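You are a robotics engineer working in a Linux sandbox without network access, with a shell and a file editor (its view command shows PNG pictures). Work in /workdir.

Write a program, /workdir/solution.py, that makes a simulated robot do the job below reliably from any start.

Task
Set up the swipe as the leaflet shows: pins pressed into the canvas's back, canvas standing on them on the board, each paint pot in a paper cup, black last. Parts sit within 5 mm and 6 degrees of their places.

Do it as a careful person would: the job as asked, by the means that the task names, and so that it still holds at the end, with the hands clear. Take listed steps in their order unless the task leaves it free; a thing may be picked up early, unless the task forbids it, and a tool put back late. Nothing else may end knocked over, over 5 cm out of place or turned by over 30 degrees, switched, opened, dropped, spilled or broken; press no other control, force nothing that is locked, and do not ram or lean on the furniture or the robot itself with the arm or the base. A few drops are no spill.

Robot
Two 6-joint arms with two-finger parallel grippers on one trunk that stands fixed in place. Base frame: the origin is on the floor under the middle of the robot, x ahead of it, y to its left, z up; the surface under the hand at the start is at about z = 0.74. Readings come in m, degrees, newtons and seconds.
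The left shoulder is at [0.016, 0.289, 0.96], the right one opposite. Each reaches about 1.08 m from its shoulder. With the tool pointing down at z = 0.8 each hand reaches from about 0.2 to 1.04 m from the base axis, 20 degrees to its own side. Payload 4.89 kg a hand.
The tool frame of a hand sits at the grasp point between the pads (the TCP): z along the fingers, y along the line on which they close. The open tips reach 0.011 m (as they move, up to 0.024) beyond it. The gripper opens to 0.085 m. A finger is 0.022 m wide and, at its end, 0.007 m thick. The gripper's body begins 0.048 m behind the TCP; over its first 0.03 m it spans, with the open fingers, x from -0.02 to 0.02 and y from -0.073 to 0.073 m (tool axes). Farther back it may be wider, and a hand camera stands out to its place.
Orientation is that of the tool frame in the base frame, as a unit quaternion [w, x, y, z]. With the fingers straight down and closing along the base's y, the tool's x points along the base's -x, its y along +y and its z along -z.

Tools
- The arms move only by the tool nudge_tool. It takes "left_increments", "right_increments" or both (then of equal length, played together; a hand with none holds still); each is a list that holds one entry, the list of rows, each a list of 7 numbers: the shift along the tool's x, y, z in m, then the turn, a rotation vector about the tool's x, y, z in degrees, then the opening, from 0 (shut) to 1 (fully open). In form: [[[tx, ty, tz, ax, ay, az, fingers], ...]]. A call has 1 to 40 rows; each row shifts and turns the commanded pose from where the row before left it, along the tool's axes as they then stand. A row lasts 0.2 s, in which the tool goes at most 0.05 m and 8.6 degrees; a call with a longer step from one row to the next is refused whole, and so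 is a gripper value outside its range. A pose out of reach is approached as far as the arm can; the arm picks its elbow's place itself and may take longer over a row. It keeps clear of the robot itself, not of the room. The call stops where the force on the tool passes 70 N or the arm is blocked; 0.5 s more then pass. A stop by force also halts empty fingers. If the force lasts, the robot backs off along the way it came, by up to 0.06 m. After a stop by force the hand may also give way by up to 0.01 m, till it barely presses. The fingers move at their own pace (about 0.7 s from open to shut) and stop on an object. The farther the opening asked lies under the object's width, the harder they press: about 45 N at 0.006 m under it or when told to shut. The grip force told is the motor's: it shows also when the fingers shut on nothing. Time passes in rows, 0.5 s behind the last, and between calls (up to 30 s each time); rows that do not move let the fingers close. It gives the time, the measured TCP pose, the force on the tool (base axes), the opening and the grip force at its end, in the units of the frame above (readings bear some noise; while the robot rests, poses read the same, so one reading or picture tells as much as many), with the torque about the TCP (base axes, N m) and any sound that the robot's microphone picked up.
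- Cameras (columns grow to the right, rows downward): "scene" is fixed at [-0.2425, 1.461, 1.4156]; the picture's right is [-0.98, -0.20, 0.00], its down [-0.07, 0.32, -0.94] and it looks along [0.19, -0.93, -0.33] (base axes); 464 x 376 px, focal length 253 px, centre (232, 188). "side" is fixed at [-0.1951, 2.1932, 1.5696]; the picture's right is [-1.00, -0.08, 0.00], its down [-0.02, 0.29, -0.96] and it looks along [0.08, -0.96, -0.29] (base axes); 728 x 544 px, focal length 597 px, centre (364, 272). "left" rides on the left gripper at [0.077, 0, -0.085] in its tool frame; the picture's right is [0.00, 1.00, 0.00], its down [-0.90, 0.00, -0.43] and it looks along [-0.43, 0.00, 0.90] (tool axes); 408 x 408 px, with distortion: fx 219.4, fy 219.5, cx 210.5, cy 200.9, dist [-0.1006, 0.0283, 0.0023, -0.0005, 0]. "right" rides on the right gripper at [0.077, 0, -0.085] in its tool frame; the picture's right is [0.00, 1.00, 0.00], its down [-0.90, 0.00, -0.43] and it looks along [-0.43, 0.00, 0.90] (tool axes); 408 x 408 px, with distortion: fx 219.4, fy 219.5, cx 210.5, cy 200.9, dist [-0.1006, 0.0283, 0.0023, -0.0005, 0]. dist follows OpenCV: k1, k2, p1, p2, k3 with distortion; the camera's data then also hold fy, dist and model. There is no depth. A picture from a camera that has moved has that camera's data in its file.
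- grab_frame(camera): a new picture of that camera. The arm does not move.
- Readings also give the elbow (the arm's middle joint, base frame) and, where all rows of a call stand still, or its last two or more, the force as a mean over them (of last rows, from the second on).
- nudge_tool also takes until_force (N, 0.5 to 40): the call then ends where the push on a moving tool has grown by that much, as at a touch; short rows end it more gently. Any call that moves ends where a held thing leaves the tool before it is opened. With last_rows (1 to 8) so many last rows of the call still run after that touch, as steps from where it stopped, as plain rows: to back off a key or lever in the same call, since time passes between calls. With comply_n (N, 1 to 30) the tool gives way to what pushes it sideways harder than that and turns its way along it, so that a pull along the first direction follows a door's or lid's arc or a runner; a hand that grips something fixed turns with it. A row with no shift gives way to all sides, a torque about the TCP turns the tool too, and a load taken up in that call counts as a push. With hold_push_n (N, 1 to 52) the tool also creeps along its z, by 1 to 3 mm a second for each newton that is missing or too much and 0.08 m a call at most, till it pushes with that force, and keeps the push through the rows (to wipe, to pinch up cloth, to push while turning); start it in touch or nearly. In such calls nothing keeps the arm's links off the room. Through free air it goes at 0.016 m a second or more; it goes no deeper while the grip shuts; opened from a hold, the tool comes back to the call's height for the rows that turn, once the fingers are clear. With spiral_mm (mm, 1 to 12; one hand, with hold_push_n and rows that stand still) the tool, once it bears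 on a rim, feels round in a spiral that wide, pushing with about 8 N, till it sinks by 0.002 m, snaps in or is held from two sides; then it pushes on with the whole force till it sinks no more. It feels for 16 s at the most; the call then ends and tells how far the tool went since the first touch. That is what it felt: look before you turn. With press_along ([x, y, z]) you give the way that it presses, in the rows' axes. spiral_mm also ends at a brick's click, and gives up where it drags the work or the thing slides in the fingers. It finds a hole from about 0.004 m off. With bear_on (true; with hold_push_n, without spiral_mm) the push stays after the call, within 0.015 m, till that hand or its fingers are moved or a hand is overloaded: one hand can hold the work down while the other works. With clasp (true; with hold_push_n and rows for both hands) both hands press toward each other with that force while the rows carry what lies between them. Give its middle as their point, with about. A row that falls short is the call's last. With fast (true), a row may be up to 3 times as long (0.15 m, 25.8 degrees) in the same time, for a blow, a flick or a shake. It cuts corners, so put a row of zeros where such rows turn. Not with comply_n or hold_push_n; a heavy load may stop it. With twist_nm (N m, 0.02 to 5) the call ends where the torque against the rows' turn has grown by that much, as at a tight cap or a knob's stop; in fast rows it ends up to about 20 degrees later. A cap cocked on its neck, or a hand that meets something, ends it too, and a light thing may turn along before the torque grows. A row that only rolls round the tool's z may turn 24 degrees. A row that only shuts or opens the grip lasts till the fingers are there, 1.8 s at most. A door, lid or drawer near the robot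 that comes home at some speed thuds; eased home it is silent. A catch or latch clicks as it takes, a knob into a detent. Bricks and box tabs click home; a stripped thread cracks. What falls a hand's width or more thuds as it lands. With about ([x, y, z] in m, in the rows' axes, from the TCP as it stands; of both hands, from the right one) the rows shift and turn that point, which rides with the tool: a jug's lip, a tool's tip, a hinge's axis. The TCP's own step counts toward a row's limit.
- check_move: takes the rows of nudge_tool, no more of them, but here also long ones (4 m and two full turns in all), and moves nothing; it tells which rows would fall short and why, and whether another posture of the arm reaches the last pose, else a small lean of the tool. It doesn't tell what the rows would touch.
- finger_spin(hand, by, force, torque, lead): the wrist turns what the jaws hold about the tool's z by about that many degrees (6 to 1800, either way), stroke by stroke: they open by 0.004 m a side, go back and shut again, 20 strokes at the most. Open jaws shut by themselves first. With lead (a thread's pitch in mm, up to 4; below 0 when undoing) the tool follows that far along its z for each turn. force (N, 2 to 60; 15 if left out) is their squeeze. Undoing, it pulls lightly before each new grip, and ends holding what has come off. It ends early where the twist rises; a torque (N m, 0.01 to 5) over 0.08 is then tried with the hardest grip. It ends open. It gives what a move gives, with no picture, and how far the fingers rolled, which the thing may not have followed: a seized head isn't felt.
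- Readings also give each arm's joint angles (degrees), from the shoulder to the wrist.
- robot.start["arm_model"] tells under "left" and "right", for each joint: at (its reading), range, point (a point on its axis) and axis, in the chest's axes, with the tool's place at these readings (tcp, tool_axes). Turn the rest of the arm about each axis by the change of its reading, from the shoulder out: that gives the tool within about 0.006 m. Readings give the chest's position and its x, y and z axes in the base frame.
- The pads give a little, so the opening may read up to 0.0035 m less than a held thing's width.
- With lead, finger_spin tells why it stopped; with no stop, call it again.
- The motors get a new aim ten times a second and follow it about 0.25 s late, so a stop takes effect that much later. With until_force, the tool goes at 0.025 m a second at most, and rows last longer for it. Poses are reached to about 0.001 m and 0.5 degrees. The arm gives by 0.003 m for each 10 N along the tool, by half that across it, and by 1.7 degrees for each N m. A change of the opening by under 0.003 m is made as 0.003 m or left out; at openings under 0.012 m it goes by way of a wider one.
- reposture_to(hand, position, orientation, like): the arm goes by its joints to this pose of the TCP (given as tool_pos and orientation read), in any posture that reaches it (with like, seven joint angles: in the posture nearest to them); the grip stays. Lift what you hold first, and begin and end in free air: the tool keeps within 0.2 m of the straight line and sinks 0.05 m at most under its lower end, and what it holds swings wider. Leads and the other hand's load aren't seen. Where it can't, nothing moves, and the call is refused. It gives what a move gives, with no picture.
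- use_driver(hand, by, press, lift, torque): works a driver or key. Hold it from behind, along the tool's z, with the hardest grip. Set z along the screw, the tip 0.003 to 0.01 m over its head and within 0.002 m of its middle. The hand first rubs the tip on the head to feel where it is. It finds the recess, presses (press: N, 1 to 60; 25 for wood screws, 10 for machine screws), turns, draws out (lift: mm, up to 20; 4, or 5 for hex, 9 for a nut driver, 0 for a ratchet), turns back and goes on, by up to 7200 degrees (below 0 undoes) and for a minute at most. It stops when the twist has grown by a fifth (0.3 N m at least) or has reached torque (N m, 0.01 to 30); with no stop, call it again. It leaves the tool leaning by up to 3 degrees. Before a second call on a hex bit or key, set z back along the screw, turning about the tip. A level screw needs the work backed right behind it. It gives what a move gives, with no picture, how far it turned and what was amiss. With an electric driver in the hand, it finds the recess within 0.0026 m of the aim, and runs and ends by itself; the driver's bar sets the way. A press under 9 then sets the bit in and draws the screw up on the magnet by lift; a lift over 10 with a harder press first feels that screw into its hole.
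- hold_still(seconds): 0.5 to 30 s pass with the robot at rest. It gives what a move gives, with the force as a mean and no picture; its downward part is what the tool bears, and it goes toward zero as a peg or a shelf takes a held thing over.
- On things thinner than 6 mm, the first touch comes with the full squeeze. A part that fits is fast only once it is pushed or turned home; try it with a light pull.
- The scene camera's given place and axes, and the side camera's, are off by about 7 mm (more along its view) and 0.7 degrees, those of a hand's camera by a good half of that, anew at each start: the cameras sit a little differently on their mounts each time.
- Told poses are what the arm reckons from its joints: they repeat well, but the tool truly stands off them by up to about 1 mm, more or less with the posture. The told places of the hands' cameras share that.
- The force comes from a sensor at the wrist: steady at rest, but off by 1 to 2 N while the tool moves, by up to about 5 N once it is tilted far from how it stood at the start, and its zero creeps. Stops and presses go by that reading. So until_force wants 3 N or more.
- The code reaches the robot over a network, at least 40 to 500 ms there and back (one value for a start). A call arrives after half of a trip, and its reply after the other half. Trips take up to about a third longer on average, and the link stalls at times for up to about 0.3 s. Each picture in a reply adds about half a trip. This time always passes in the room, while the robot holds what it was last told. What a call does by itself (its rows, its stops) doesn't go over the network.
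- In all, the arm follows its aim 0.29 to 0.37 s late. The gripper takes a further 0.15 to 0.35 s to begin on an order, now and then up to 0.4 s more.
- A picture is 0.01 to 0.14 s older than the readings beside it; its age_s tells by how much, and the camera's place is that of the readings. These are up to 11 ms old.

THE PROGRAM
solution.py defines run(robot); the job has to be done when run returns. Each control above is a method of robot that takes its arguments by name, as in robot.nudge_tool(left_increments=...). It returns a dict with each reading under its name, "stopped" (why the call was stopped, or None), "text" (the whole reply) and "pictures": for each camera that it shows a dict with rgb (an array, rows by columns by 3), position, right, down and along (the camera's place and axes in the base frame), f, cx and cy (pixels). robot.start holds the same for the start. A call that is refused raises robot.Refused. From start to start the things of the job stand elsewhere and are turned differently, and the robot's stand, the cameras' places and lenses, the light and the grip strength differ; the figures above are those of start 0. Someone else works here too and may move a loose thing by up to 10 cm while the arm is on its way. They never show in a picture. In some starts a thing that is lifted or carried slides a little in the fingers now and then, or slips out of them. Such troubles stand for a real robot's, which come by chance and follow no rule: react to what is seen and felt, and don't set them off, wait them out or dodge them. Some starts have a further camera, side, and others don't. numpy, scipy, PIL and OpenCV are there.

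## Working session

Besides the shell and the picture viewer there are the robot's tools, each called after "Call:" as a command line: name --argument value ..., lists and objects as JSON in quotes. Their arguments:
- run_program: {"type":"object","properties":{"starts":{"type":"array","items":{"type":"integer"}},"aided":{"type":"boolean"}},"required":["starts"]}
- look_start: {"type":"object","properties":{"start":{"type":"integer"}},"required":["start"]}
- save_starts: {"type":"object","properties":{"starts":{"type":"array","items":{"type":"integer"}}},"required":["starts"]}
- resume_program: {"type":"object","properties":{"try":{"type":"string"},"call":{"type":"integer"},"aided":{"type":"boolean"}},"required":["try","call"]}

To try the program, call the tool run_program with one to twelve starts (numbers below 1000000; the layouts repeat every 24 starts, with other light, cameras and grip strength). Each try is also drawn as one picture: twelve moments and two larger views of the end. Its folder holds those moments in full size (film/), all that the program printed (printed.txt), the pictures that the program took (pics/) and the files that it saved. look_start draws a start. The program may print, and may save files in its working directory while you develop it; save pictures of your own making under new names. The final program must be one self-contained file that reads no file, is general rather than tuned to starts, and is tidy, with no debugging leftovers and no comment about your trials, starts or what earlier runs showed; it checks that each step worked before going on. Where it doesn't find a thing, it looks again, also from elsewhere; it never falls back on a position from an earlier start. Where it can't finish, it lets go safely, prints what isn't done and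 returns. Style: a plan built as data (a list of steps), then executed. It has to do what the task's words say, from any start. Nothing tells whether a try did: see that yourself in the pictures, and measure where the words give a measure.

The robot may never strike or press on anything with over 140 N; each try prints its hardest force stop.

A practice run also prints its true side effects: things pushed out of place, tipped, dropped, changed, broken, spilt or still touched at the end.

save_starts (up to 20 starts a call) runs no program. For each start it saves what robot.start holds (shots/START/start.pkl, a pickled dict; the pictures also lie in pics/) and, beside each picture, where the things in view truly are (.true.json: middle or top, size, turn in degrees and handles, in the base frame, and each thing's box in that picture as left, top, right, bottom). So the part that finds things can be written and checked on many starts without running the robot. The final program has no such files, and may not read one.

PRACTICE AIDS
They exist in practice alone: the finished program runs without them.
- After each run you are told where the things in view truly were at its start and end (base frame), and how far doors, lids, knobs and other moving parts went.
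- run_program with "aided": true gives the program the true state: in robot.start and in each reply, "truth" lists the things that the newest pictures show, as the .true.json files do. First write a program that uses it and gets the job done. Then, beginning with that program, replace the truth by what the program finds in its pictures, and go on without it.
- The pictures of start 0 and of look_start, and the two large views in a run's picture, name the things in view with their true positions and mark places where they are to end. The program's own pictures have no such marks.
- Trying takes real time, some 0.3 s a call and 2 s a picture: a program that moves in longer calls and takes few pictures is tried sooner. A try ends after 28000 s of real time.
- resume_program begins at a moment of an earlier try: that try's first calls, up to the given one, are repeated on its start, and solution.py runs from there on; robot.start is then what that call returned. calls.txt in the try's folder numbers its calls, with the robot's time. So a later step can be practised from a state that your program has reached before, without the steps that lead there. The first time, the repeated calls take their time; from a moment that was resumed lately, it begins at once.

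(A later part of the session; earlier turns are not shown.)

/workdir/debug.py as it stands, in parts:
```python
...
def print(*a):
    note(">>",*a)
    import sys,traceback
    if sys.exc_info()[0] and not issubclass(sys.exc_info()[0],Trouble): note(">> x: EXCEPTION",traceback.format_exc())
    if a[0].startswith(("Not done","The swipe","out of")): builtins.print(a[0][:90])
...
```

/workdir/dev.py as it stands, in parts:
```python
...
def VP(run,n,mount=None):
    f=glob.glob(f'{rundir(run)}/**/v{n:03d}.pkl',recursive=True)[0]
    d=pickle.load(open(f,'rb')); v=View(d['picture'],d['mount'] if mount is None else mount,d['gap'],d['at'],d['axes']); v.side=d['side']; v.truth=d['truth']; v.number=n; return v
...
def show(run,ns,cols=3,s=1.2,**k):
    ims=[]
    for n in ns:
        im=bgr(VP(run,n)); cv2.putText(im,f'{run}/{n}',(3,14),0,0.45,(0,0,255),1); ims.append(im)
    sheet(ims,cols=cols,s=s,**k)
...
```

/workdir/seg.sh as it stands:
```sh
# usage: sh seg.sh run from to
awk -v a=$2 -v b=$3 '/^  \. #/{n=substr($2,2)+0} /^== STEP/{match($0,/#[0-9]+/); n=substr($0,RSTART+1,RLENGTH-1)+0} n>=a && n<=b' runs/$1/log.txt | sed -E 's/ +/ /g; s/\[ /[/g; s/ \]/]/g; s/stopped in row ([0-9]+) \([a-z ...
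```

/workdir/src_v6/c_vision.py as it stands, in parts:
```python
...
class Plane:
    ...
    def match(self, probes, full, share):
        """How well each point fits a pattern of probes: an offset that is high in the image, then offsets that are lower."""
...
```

View /workdir/runs/040_start65/film.png

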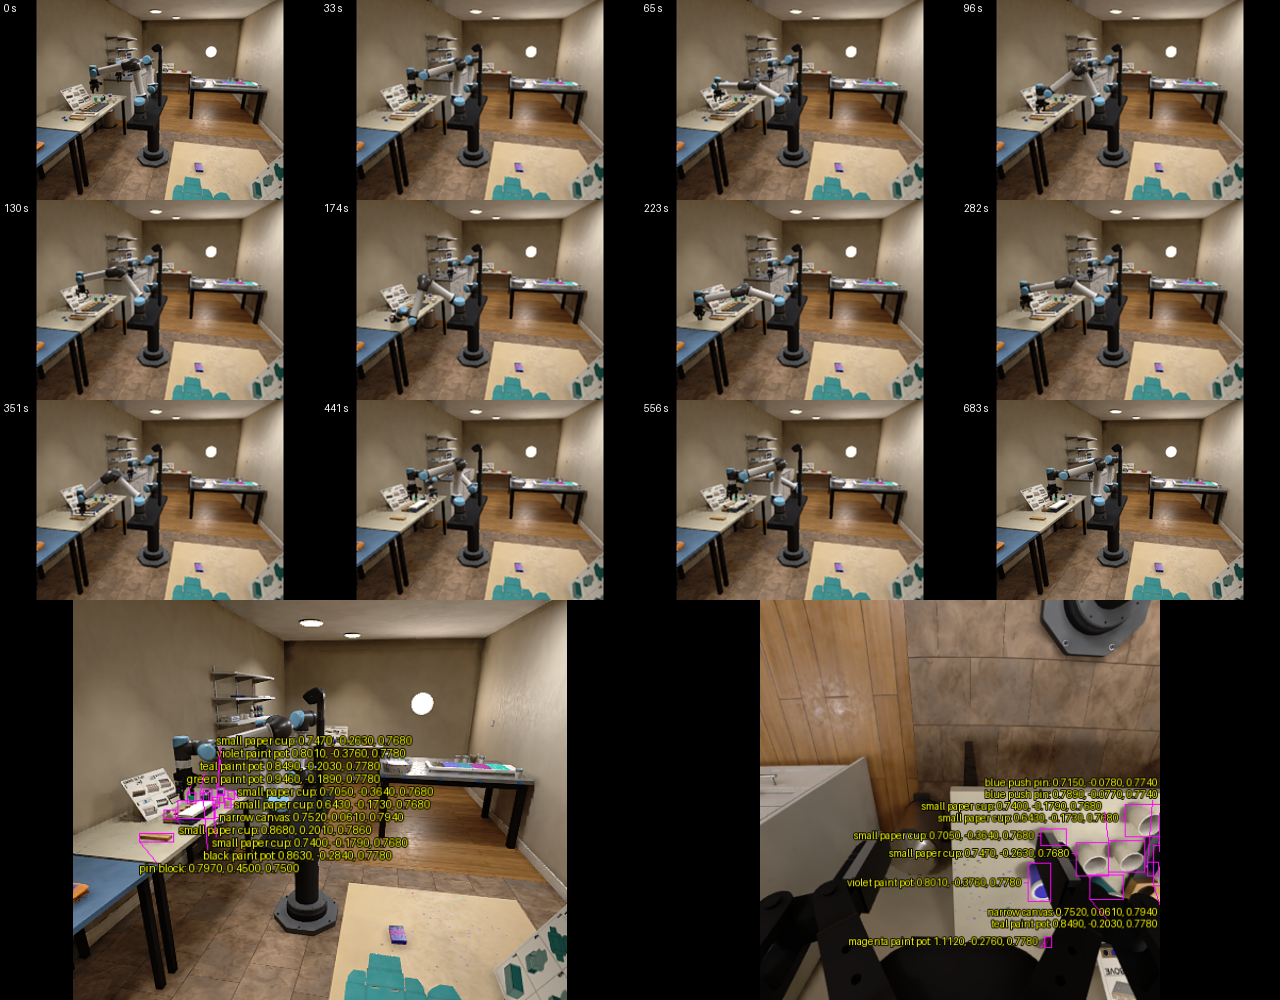

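```bash
cd /workdir && sh seg.sh 040_start65 166 203 200; echo; echo ======; sh seg.sh 040_start66 268 290 200; echo =====; sh seg.sh 040_start58 100 125 200; echo ====; sh seg.sh 040_start62 128 150 200; cat dev.py
```

```text
 . #166 417.9 r [0.5029 -0.5506 1.0501] e[2.9 -0.6 0.1] F[-0.2 0. 0.1] g0.0505 0.1 
 . #167 419.5 l [0.7613 0.0608 1.0302] e[0.1 1. 0.9] F[-0.7 0.4 -0.3] g0.0853 0.0 
 look v042 left
 board marks [4, 5, 6, 7, 8] [0.7505 0.0598 -90.0408]
 standing [0.7516 0.0594 -89.8312] [0.7505 0.0598 -90.0408] 0.8783783783783784
== STEP cup 1 in the rack #168 real 530 cpu 21
 . #169 424.4 l [0.4992 0.5508 1.0485] e[-0.8 0.8 -1.5] F[0.1 0.3 0.2] g0.0853 0.1 
 . #170 428.9 r [0.7523 -0.2202 1.0665] e[2.8 -0.1 -0.7] F[-0.9 -0.8 -0.2] g0.0853 0.1 
 look v043 right
 . #172 434.0 r [0.682 -0.2763 0.9274] e[1.5 0.5 0.] F[0.3 0.1 0.1] g0.0853 0.1 
 look v044 right
 plan cup [0.6646 -0.2773 0.795] [-0. -0. -1.] 0.72
 ('right', 0.07, 2.8, 30) None
 . #174 438.3 r [0.6642 -0.276 0.8379] e[0.6 0.9 -0.5] F[0.3 1.1 1.] g0.0705 0.1 
 look v045 right
 hover cup [0.0686 0.5706 0.] 7.016709298534876e-15 1.0 0.87
 . #176 441.1 r [0.6645 -0.2763 0.7988] e[0.9 0.6 -0.1] F[-0.1 -0.5 0.6] g0.0705 0.2 
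 . #177 442.6 r [0.6648 -0.2762 0.7984] e[1.2 0.7 -0.5] F[0.3 0.1 1.4] g0.0495 1.0 
 . #178 449.9 r [0.8658 0.1965 0.8897] e[0.8 1. -0.7] F[2.1 -0.7 -0.1] g0.0493 0.7 
 look v046 right
 tight [-0.2245 0.1252 7.8238] 0.69 0.6 0.0493 0.7
 TRUTH cup prior-true [1.3 -1.1 1.] tilt 0 0 seen-true [0.8 -1. 8.7] 1
 board marks [] [0.7505 0.0598 -90.0408]
 . #180 456.5 r [0.7797 0.0485 1.0456] e[2.3 0.1 -0.2] F[0.9 -0.5 0.2] g0.0493 0.9 
 look v047 right
 board marks [4, 5, 6, 7, 8] [0.7504 0.0601 -90.054]
 . #182 462.4 r [0.8641 0.1933 0.8968] e[1.2 0.8 -0.4] F[2.3 -0.4 0.3] g0.0493 1.6 
 look v048 right
 tight [2.9031 -0.0578 2.9836] 0.77 0.44 0.0493 1.6
 TRUTH cup prior-true [1.2 -0.5 8.8] tilt 1 0 seen-true [3.9 -0.5 11.6] 1
 board marks [] [0.7504 0.0601 -90.054]
 . #184 464.1 r [0.8605 0.1886 0.8835] e[0.8 0.5 -0.1] F[2.2 -0.2 0.3] g0.0493 1.0 
 . #185 467.4 r [0.8608 0.1891 0.8271] e[1.1 1. 10.5] F[1.9 -0.3 -0.6] g0.0493 1.4 @14 the held thing lef
 down [-0.0753 0.1955 8.8814]
 . #186 470.1 r [0.8607 0.1893 0.8985] e[-0.2 0.4 0.3] F[2.6 -0.4 0.] g0.0493 0.7 
 look v049 right
 tight [-0.0426 0.0315 0.2985] 0.65 0.43 0.0493 0.7
 TRUTH cup prior-true [-1.7 -1.1 15.6] tilt 0 5 seen-true [-2. -1. 15.8] 1
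 board marks [] [0.7504 0.0601 -90.054]
 . #188 471.8 r [0.8611 0.1882 0.8837] e[0.2 -0.1 0.6] F[2. -0.7 0.6] g0.0493 0.9 
 . #189 475.5 r [0.8609 0.1891 0.8205] e[-0. 0.8 4.4] F[2.2 -0.2 -0.1] g0.0493 0.8 @16 the force on the t
 down [0.1568 0.3723 2.0756]
 . #190 476.8 r [0.8608 0.1891 0.8208] e[-0.1 0. 0.3] F[1.8 -0.7 -0.1] g0.064 0.0 
 . #191 478.6 r [0.8607 0.1892 0.8604] e[-0.2 0.1 -0.1] F[1.3 -0.8 -0.5] g0.064 0.1 
 . #192 484.5 r [0.8126 0.1604 0.9427] e[-0.8 -0.2 0.1] F[1.6 -0.3 -0.3] g0.0853 0.1 
 look v050 right
 rack {3: 'empty', 2: 'empty', 1: 'empty'}
 board marks [5, 6, 7] [0.7503 0.0604 -90.0037]
 . #194 493.1 r [0.8266 0.1649 0.9464] e[-0.4 -0.5 0.1] F[2. -0.4 -0.5] g0.0853 0.0 
 look v051 right
 rack {1: 'empty', 2: 'empty'}
 board marks [4, 5, 6] [0.7503 0.0603 -90.014]
 . #196 500.5 r [0.8298 0.1514 0.9449] e[-1.2 -0.4 0.4] F[1. -0.3 -0.2] g0.0853 0.0 
 look v052 right
 rack {1: 'empty', 3: 'empty', 2: 'empty'}
 board marks [4, 5, 6, 7] [0.7503 0.0605 -90.0737]
>> cup 1 in the rack: it can't be seen what the well holds
== STEP cup 1 in the rack #197 real 638 cpu 38
 . #198 506.6 r [0.8129 0.1606 0.9428] e[-0.5 -0.3 0.2] F[1.9 -0.5 0.] g0.0853 0.1 
 look v053 right
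 rack {3: 'empty', 2: 'empty', 1: 'empty'}
 board marks [5, 6, 7] [0.7502 0.0606 -90.0526]
 . #200 515.2 r [0.8068 0.1574 0.9408] e[-0.7 0.3 0.5] F[0.2 -1.6 -0.4] g0.0853 0.0 
 look v054 right
 rack {4: 'empty', 3: 'empty', 2: 'empty', 1: 'empty'}
 board marks [5, 6, 7, 8] [0.7502 0.061 -90.0046]
 . #202 523.7 r [0.8143 0.1651 0.9438] e[-0.5 -0. 0.2] F[-0.5 -0.9 -1.] g0.0853 0.0 
 look v055 right
 rack {1: 'empty', 2: 'empty'}
 board marks [4, 5, 6] [0.7501 0.0607 -90.0624]
>> cup 1 in the rack: it can't be seen what the well holds
== STEP cup 1 in the rack #203 real 673 cpu 51

======
 . #268 728.7 r [0.9134 0.0964 0.8381] e[-0.1 -0.2 9.3] F[0.2 0.2 0.2] g0.0575 17.7 @15 the force on the t
 down [-0.0236 0.9623 -0.2067]
 . #269 730.2 r [0.9133 0.0965 0.8382] e[-0.1 0.1 0.1] F[-0.1 0.5 -0.5] g0.0696 0.0 
 . #270 732.2 r [0.9132 0.0963 0.878] e[-0.2 -0.1 -0.1] F[-0.5 0.5 -0.9] g0.0696 0.1 
 . #271 738.7 r [0.8722 0.0733 0.9467] e[0. -0.2 0.4] F[0.9 -0.4 -0.4] g0.0853 0.1 
 look v075 right
 rack {3: 'cup', 2: 'cup', 1: 'cup', 0: 'pot'}
== STEP magenta pot in its cup #272 real 911 cpu 36
 . #273 744.5 r [1.0518 -0.4094 0.9343] e[2.1 -0.1 0.] F[1.7 -0.3 -0.2] g0.0853 0.1 
 look v076 right
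 plan pot magenta [1.1243 -0.4086 0.816] [-0. -0. -1.] 0.96
 ('right', 0.074, 5.4, 50) None
 . #275 753.1 r [1.1254 -0.4083 0.8592] e[2.7 0.6 -0.5] F[2. -0.8 -0.6] g0.0743 0.0 
 look v077 right
 hover pot [1.2955 -0.809 0.] 7.016709298534876e-15 0.96 0.84
 . #277 755.0 r [1.1234 -0.4095 0.8603] e[2.1 0.8 0.1] F[2.3 -0.9 -0.7] g0.0743 0.1 
 . #278 758.1 r [1.123 -0.4097 0.8195] e[1.7 0.6 -0.1] F[1.8 -0.7 -0.7] g0.0743 0.0 
 . #279 759.8 r [1.1233 -0.4095 0.8201] e[2. 0.8 0.5] F[1.9 -0.6 -0.5] g0.0575 18.0 
 . #280 761.4 r [1.1241 -0.4098 0.9313] e[210.8 -436.1 14.2] F[1.8 -0.7 -1.] g0.0489 0.1 @5 the held thing left
 look v078 right
 tight [0.2938 -0.125 8.5554] 0.47 0.05 0.0489 0.1
 TRUTH pot prior-true [83.5 64.1 -94.6] tilt 0 78 gone [1.133, -0.344, 0.764]
>> magenta pot in its cup: the pot has slipped out
 . #282 769.1 r [0.8842 0.0146 0.9499] e[0.3 0.1 0.7] F[0.7 -0.5 -0.1] g0.0848 0.1 
 look v079 right
 rack {2: 'cup', 3: 'cup', 4: 'cup', 1: 'cup', 0: 'pot'}
== STEP magenta pot in its cup #283 real 937 cpu 38
 . #284 774.4 r [1.0247 -0.411 0.969] e[0.1 -0.4 0.1] F[1.1 -0.8 -0.3] g0.0848 0.0 
 look v080 right
 rack {}
 . #286 780.2 r [1.0746 -0.3495 0.895] e[-0.5 -0.1 0.5] F[1.3 -0.8 -0.4] g0.0848 0.2 
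 look v081 right
 plan pot magenta [1.136 -0.3065 0.7683] [-0.0258 -0.9822 -0.186] 1.06
 None None
>> magenta pot in its cup: there is no way to take the pot
 . #288 786.5 r [0.884 0.0142 0.949] e[0.1 -0.3 -0.2] F[0.8 -0.7 -0.3] g0.0848 0.0 
 look v082 right
 rack {2: 'cup', 4: 'cup', 3: 'cup', 1: 'cup', 0: 'pot'}
== STEP magenta pot in its cup #289 real 958 cpu 43
 . #290 793.9 r [1.0549 -0.3163 0.8796] e[0. -0.4 0.4] F[1.3 -0.5 0.1] g0.0848 0.1 
 look v083 right
 plan pot magenta [1.1323 -0.3064 0.7702] [0.0132 -0.981 -0.1933] 0.89
 None None
>> magenta pot in its cup: there is no way to take the pot
=====
 . #100 266.8 l [0.7315 0.2609 0.8297] e[0.5 -0.3 -0.7] F[1.6 -1.7 -1.6] g0.0304 0.0 
 . #101 272.9 l [0.8913 0.208 0.9689] e[1.3 0.3 -1.2] F[0.3 -0.6 -0.2] g0.0849 0.1 
 look v030 left
 holes [0.8853 0.2282 -1.2296] ['pin', 'pin', 'pin', 'pin'] []
== STEP canvas standing on the board #102 real 301 cpu 17
 . #103 278.6 l [0.8863 0.264 0.8331] e[0.2 -0.1 -1.] F[0.2 -0.2 0.2] g0.0449 0.0 
 look v031 left
 canvas hover [-0.0006 -0.0005 0.0928] 0.5603296723540555 2.2111692631250444
 . #105 280.6 l [0.8867 0.264 0.7994] e[0.8 -0.3 -0.7] F[0. -0.2 0.4] g0.0449 0.0 
 . #106 282.9 l [0.8868 0.2643 0.7742] e[0.9 0. -0.6] F[0.2 -0.4 0.3] g0.0449 0.1 
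 . #107 284.8 l [0.8867 0.2643 0.7743] e[0.8 0. -0.5] F[0.2 -0.6 0.] g0.0281 28.7 
 . #108 286.5 l [0.8862 0.2647 0.7944] e[0.3 0.4 -0.4] F[0.4 -0.2 -2.2] g0.0281 27.8 
 . #109 288.2 l [0.8839 0.2567 0.8845] e[102.9 256.7 -3.6] F[0.3 -0.2 0.5] g0.0177 0.0 @6 the held thing left 
>> canvas standing on the board: the left arm didn't get through: @6 the held thing left the tool
== STEP canvas standing on the board #109 real 328 cpu 18
 . #110 289.7 l [0.8839 0.2568 0.8843] e[0. 0.1 -0.2] F[0.1 -0.2 0.2] g0.0508 0.1 
>> canvas standing on the board: the canvas has slipped out
== STEP canvas standing on the board #110 real 330 cpu 18
 . #111 293.4 l [0.7492 0.1299 1.0674] e[-0.3 -0.4 0.2] F[0.7 0. -0.3] g0.0851 0.1 
 look v032 left
 . #113 298.3 l [0.8819 0.2257 0.8338] e[0.1 -0.2 -0.3] F[0. -0.4 -0.1] g0.0453 0.1 
 look v033 left
 canvas hover [0. 0.0009 -0.0206] 0.7857142857142857 2.2204284564699375
 . #115 300.3 l [0.8819 0.2254 0.7989] e[0.2 -0.6 -0.5] F[0.6 -0.2 0.] g0.0453 0.0 
 . #116 302.4 l [0.8813 0.2256 0.7745] e[-0.4 -0.4 -0.1] F[0.2 -0.6 0.2] g0.0453 0.1 
 . #117 303.9 l [0.8813 0.2256 0.7747] e[-0.4 -0.4 0.1] F[0.7 -0.7 1.] g0.0281 26.4 
 . #118 305.6 l [0.8817 0.2254 0.7939] e[0. -0.6 -0.7] F[0.2 -0.4 -2.3] g0.0281 26.3 
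 . #119 311.5 l [0.7804 -0.0002 0.8888] e[-0.6 -0.2 0.7] F[0.5 -0.4 -1.8] g0.0281 26.3 
 . #120 319.0 r [0.6001 -0.2188 0.9659] e[0.5 0.7 1.] F[-0.8 -2.3 -5.3] g0.0552 0.0 
 . #121 321.4 r [0.5999 0.0007 0.915] e[0.3 0.2 0.1] F[-1.1 -2. -4.7] g0.0552 0.1 
 look v034 right
 handover [-0.6999 4.0152 -3.965] [-1.2423 -0.482 0.4611] 0.6289861496582466
 . #123 323.1 r [0.6494 0.0041 0.86] e[0.5 0.2 -0.5] F[-1. -1.4 -5.2] g0.0552 0.0 
 . #124 325.8 r [0.6891 0.0041 0.8596] e[0.2 0. -0.9] F[-1.7 -2.1 -5.3] g0.0552 0.1 
 . #125 327.3 r [0.689 0.0043 0.8609] e[0.1 0.2 0.4] F[-2.1 -1.5 -1.6] g0.0221 28.5 
====
 . #128 335.0 l [0.6512 0.3366 0.8307] e[0.1 0.1 -0.6] F[1.5 -1.8 -0.8] g0.0304 0.0 
 . #129 343.7 l [0.79 0.2999 0.969] e[-0.1 1.2 -1.1] F[0.4 0. -0.1] g0.0853 0.0 
 . #130 345.1 l [0.79 0.3003 0.9694] e[-0.1 1.6 -0.7] F[0.6 0. 0.] g0.0853 0.0 
 look v035 left
 holes [0.7855 0.3192 2.4725] ['pin', 'pin', 'pin', 'pin'] []
== STEP canvas standing on the board #131 real 372 cpu 19
 . #132 350.9 l [0.7843 0.3556 0.8333] e[0.3 0.4 -0.8] F[0.4 0.1 0.7] g0.0451 0.0 
 look v036 left
 canvas hover [-0.001 -0. -0.0344] 0.6428571428571429 2.1170318565142265
 . #134 353.1 l [0.7839 0.3556 0.7994] e[0.2 0.9 -0.5] F[0.6 -0.4 0.8] g0.0451 0.0 
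 . #135 355.4 l [0.7839 0.3555 0.7744] e[0.2 0.8 -0.2] F[0.5 -0.1 0.6] g0.0451 0.0 
 . #136 356.7 l [0.7838 0.3556 0.7745] e[0.1 0.9 -0.1] F[0.4 0.1 0.4] g0.0279 23.0 
 . #137 358.1 l [0.7838 0.3555 0.7942] e[0.1 0.8 -0.4] F[0.3 -0.3 -0.1] g0.0185 0.0 @5 the held thing left 
>> canvas standing on the board: the left arm didn't get through: @5 the held thing left the tool
== STEP canvas standing on the board #137 real 387 cpu 19
 . #138 359.4 l [0.7837 0.3555 0.7944] e[-0.1 0. 0.2] F[0.4 0.1 0.2] g0.0504 0.1 
>> canvas standing on the board: the canvas has slipped out
 . #139 361.2 l [0.7838 0.3555 0.8339] e[0. 0. -0.3] F[0.8 -0.3 -0.2] g0.0504 0.0 
== STEP canvas standing on the board #139 real 390 cpu 19
 . #140 364.9 l [0.7502 0.1791 1.0665] e[0.7 -0.4 -0.7] F[0.3 0.1 0.1] g0.0853 0.1 
 look v037 left
 . #142 369.9 l [0.7833 0.3534 0.8339] e[0.7 -0.5 -0.2] F[0.4 -0.2 0.3] g0.0451 0.1 
 look v038 left
 canvas hover [-0.0003 -0.0003 -0.0145] 0.6428571428571429 2.1166521134182563
 . #144 372.1 l [0.7823 0.354 0.7989] e[0.3 -0.3 -0.4] F[0.6 0.2 0.7] g0.0451 0.1 
 . #145 374.3 l [0.7819 0.3537 0.7745] e[-0.1 -0.6 -0.] F[1. -0.1 1.] g0.0451 0.1 
 . #146 375.8 l [0.7818 0.3538 0.7746] e[-0.2 -0.5 0.1] F[1. 0.6 1.2] g0.0279 23.1 
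 . #147 377.5 l [0.7818 0.3539 0.794] e[-0.2 -0.4 -0.5] F[0.8 0.5 -2.] g0.0279 22.8 
 . #148 382.3 l [0.7819 -0.0003 0.8877] e[0.9 -0.3 -0.4] F[0.7 0.3 -1.1] g0.0279 22.6 
 . #149 390.0 r [0.6012 -0.2223 0.9649] e[-0.1 -0.4 0.8] F[-0.2 -3.4 2.1] g0.0552 0.0 
 . #150 392.4 r [0.6028 -0.002 0.915] e[1.5 -0.1 0.9] F[0.6 -3. 1.9] g0.0552 0.0 
 look v039 right
 handover [-0.4232 -0.4472 -4.9085] [-1.4575 -0.4429 0.2109] 0.7090909090909091
import glob,json,pickle,time,os
exec(''.join(open(f).read() for f in sorted(glob.glob('/workdir/src/*.py'))))
from tools import sheet,load,pics,truth
np.set_printoptions(precision=4,suppress=True,linewidth=200)
def trace(h): pass
def rundir(run): return glob.glob(f"/workdir/runs/{run:03d}_*" if isinstance(run,int) else f"/workdir/runs/{run}")[0]
def VP(run,n,mount=None):
    f=glob.glob(f'{rundir(run)}/**/v{n:03d}.pkl',recursive=True)[0]
    d=pickle.load(open(f,'rb')); v=View(d['picture'],d['mount'] if mount is None else mount,d['gap'],d['at'],d['axes']); v.side=d['side']; v.truth=d['truth']; v.number=n; return v
def bgr(v): return np.ascontiguousarray(v.rgb[...,::-1]).astype(np.uint8)
def show(run,ns,cols=3,s=1.2,**k):
    ims=[]
    for n in ns:
        im=bgr(VP(run,n)); cv2.putText(im,f'{run}/{n}',(3,14),0,0.45,(0,0,255),1); ims.append(im)
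    sheet(ims,cols=cols,s=s,**k)
def note(*a): pass
def draw(v,things,im=None,s=3,col=(0,255,0)):
    if im is None: im=cv2.resize(bgr(v),None,fx=s,fy=s,interpolation=cv2.INTER_CUBIC)
    for t in things:
        pts=round_edges(OUTLINES[t.kind],t.at,turn_onto(UP,t.axis),v.eye)[0] if isinstance(t,Thing) else np.asarray(t)
        for p in (v.pixels(pts)+0.5)*s-0.5: cv2.circle(im,(int(round(p[0])),int(round(p[1]))),1,col,-1)
    return im
def crop(v,t,half=0.035,size=160,things=None):
    c=v.pixels(t.middle if isinstance(t,Thing) else t); r=half/v.grain(t.middle if isinstance(t,Thing) else t); z=size/2/r
    M=np.array([[z,0,size/2-z*c[0]],[0,z,size/2-z*c[1]]]); im=cv2.warpAffine(bgr(v),M,(size,size),flags=cv2.INTER_CUBIC)
    for x in (things if things is not None else [t]):
        pts=round_edges(OUTLINES[x.kind],x.at,turn_onto(UP,x.axis),v.eye)[0] if isinstance(x,Thing) else np.asarray(x).reshape(-1,3)
        for p in v.pixels(pts)@M[:,:2].T+M[:,2]: cv2.circle(im,(int(round(p[0])),int(round(p[1]))),1,(0,0,255),-1)
    return im
def VS(n,side):
    st=pickle.load(open(f'/workdir/shots/{n}/start.pkl','rb')); w,x,y,z=st[side+'_orientation']
    return View(st['pictures'][side],np.zeros(6),0.085,np.array(st[side+'_tool_pos']),Rotation.from_quat([x,y,z,w]).as_matrix())
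```

```bash
cd /workdir && cat > slips.py <<'E'
import glob,re
for f in sorted(glob.glob('runs/0[234]*/log.txt')):
    rows=[]; step=''
    for l in open(f):
        if l.startswith('== STEP'): step=l[8:24]
        m=re.match(r'  \. #(\d+) ([\d.]+) (\w) \[([^\]]*)\] e\[([^\]]*)\] F\[[^\]]*\] g([\d.]+) ([\d.]+) (.*)',l)
        if m: rows.append((int(m[1]),float(m[2]),m[3],[float(x) for x in m[4].split()],float(m[6]),float(m[7]),m[8],step))
    for i,r in enumerate(rows):
        if 'held thing' in r[6] and 'cup' not in r[7][:4]:
            j=i-1
            while j>0 and rows[j-1][2]==r[2] and rows[j-1][5]>5: j-=1
            g=rows[j]
            print(f[5:-8],r[7],'dt %.1f'%(r[1]-g[1]),'rise %.0f'%(1000*(r[3][2]-g[3][2])),'across %.0f'%(1000*((r[3][0]-g[3][0])**2+(r[3][1]-g[3][1])**2)**.5), r[6][:18])
E
python slips.py | tail -70
```

```text
023_start18  dt 1.8 rise -1 across 0 stopped in row 6 (
023_start18  dt 1.8 rise -0 across 0 stopped in row 6 (
023_start18  dt 1.9 rise -1 across 0 stopped in row 1 (
023_start18  dt 1.9 rise -0 across 0 stopped in row 1 (
023_start18  dt 2.1 rise -0 across 1 stopped in row 1 (
023_start18  dt 1.8 rise 0 across 0 stopped in row 1 (
023_start18  dt 1.9 rise -0 across 0 stopped in row 1 (
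023_start18  dt 1.8 rise -0 across 0 stopped in row 6 (
023_start18  dt 1.8 rise -1 across 0 stopped in row 6 (
023_start18  dt 2.3 rise -0 across 0 stopped in row 1 (
023_start18  dt 2.2 rise -0 across 0 stopped in row 1 (
023_start18  dt 1.8 rise -1 across 0 stopped in row 6 (
023_start21  dt 2.0 rise -1 across 0 stopped in row 6 (
023_start21  dt 2.0 rise -0 across 0 stopped in row 1 (
023_start21  dt 2.2 rise -1 across 0 stopped in row 1 (
023_start21  dt 0.8 rise 19 across 1 stopped in row 1 (
023_start21  dt 1.9 rise -1 across 1 stopped in row 1 (
023_start21  dt 2.7 rise -0 across 0 stopped in row 1 (
023_start21  dt 2.4 rise -0 across 0 stopped in row 1 (
023_start21  dt 2.1 rise 0 across 0 stopped in row 1 (
023_start21  dt 2.0 rise -0 across 0 stopped in row 6 (
023_start21  dt 2.3 rise 0 across 0 stopped in row 1 (
023_start21  dt 0.8 rise 19 across 1 stopped in row 1 (
023_start21  dt 1.9 rise -1 across 0 stopped in row 1 (
023_start21  dt 2.1 rise 0 across 0 stopped in row 1 (
023_start21  dt 2.2 rise -0 across 0 stopped in row 1 (
023_start21  dt 2.2 rise -0 across 0 stopped in row 1 (
023_start21  dt 2.6 rise -1 across 0 stopped in row 6 (
023_start21  dt 2.5 rise -0 across 0 stopped in row 1 (
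023_start21  dt 2.0 rise -1 across 0 stopped in row 1 (
023_start21  dt 0.8 rise 19 across 0 stopped in row 1 (
023_start21  dt 2.6 rise 0 across 0 stopped in row 1 (
023_start21  dt 0.9 rise 42 across 0 stopped in row 3 (
023_start21  dt 2.1 rise -0 across 0 stopped in row 1 (
023_start21  dt 2.0 rise 0 across 0 stopped in row 1 (
023_start21  dt 2.0 rise -0 across 0 stopped in row 6 (
023_start21  dt 1.9 rise -0 across 0 stopped in row 1 (
023_start21  dt 1.8 rise 0 across 0 stopped in row 1 (
023_start21  dt 2.0 rise -0 across 0 stopped in row 1 (
024_start21  dt 1.8 rise -0 across 0 stopped in row 6 (
024_start21  dt 1.8 rise -0 across 0 stopped in row 6 (
024_start21  dt 2.0 rise 0 across 1 stopped in row 1 (
024_start21  dt 0.8 rise 19 across 0 stopped in row 1 (
024_start21  dt 0.8 rise 18 across 0 stopped in row 1 (
024_start21  dt 1.8 rise -0 across 0 stopped in row 1 (
024_start21  dt 1.5 rise -0 across 0 stopped in row 1 (
024_start21  dt 1.8 rise -0 across 0 stopped in row 6 (
024_start21  dt 2.0 rise -0 across 0 stopped in row 1 (
024_start21  dt 1.1 rise 29 across 0 stopped in row 3 (
024_start21  dt 1.6 rise -9 across 1 stopped in row 6 (
024_start21  dt 2.0 rise -0 across 0 stopped in row 1 (
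024_start21  dt 2.0 rise -0 across 0 stopped in row 1 (
024_start21  dt 1.9 rise -1 across 0 stopped in row 6 (
024_start21  dt 1.8 rise -0 across 0 stopped in row 1 (
024_start21  dt 1.8 rise -1 across 0 stopped in row 1 (
025_start16 pin 1 pressed in dt 5.6 rise 44 across 37 stopped in row 26 
025_start16 black pot in its dt 1.5 rise 113 across 1 stopped in row 5 (
027_start43 pin 1 pressed in dt 2.9 rise 40 across 66 stopped in row 10 
032_start47  dt 17.1 rise -3 across 43 stopped in row 6 (
034_start47  dt 6.2 rise 48 across 1 stopped in row 24 
035_start47  dt -1.8 rise 15 across 83 stopped in row 33 
036_start47  dt 22.9 rise 12 across 2 stopped in row 6 (
038_start50 pin 2 pressed in dt 5.9 rise 43 across 161 stopped in row 27 
038_start51 pin 1 pressed in dt 2.2 rise 53 across 20 stopped in row 7 (
040_start55 magenta pot in i dt 1.3 rise 110 across 0 stopped in row 4 (
040_start58 canvas standing  dt 3.4 rise 110 across 8 stopped in row 6 (
040_start59 green pot in its dt 1.5 rise 94 across 0 stopped in row 5 (
040_start59 green pot in its dt 1.5 rise 97 across 0 stopped in row 5 (
040_start62 canvas standing  dt 1.4 rise 20 across 0 stopped in row 5 (
040_start66 magenta pot in i dt 1.6 rise 111 across 1 stopped in row 5 (
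```

```bash
cd /workdir && cat > x.py <<'E'
from dev import *
show('040_start65',[46,48,49,50,51,52],cols=3,s=1.2)
for n in (46,48,49,50):
    v=VP('040_start65',n); print([t for t in v.truth if 'cup' in t['name'] and t['centre'][1]>0.1])
E
python x.py
```

```text
[{'name': 'small paper cup', 'centre': [0.865, 0.195, 0.859], 'size': [0.054, 0.054, 0.055], 'yaw': -121.0, 'tilt': 0, 'foot_top_z': [0.831, 0.886]}]
[{'name': 'small paper cup', 'centre': [0.863, 0.192, 0.866], 'size': [0.054, 0.054, 0.055], 'yaw': -112.0, 'tilt': 0, 'foot_top_z': [0.838, 0.893]}]
[{'name': 'small paper cup', 'centre': [0.862, 0.19, 0.874], 'size': [0.054, 0.054, 0.055], 'yaw': -109.0, 'tilt': 5, 'foot_top_z': [0.844, 0.903]}]
[{'name': 'small paper cup', 'centre': [0.868, 0.201, 0.786], 'size': [0.054, 0.054, 0.055], 'yaw': -104.0, 'tilt': 32, 'foot_top_z': [0.746, 0.826]}]
```

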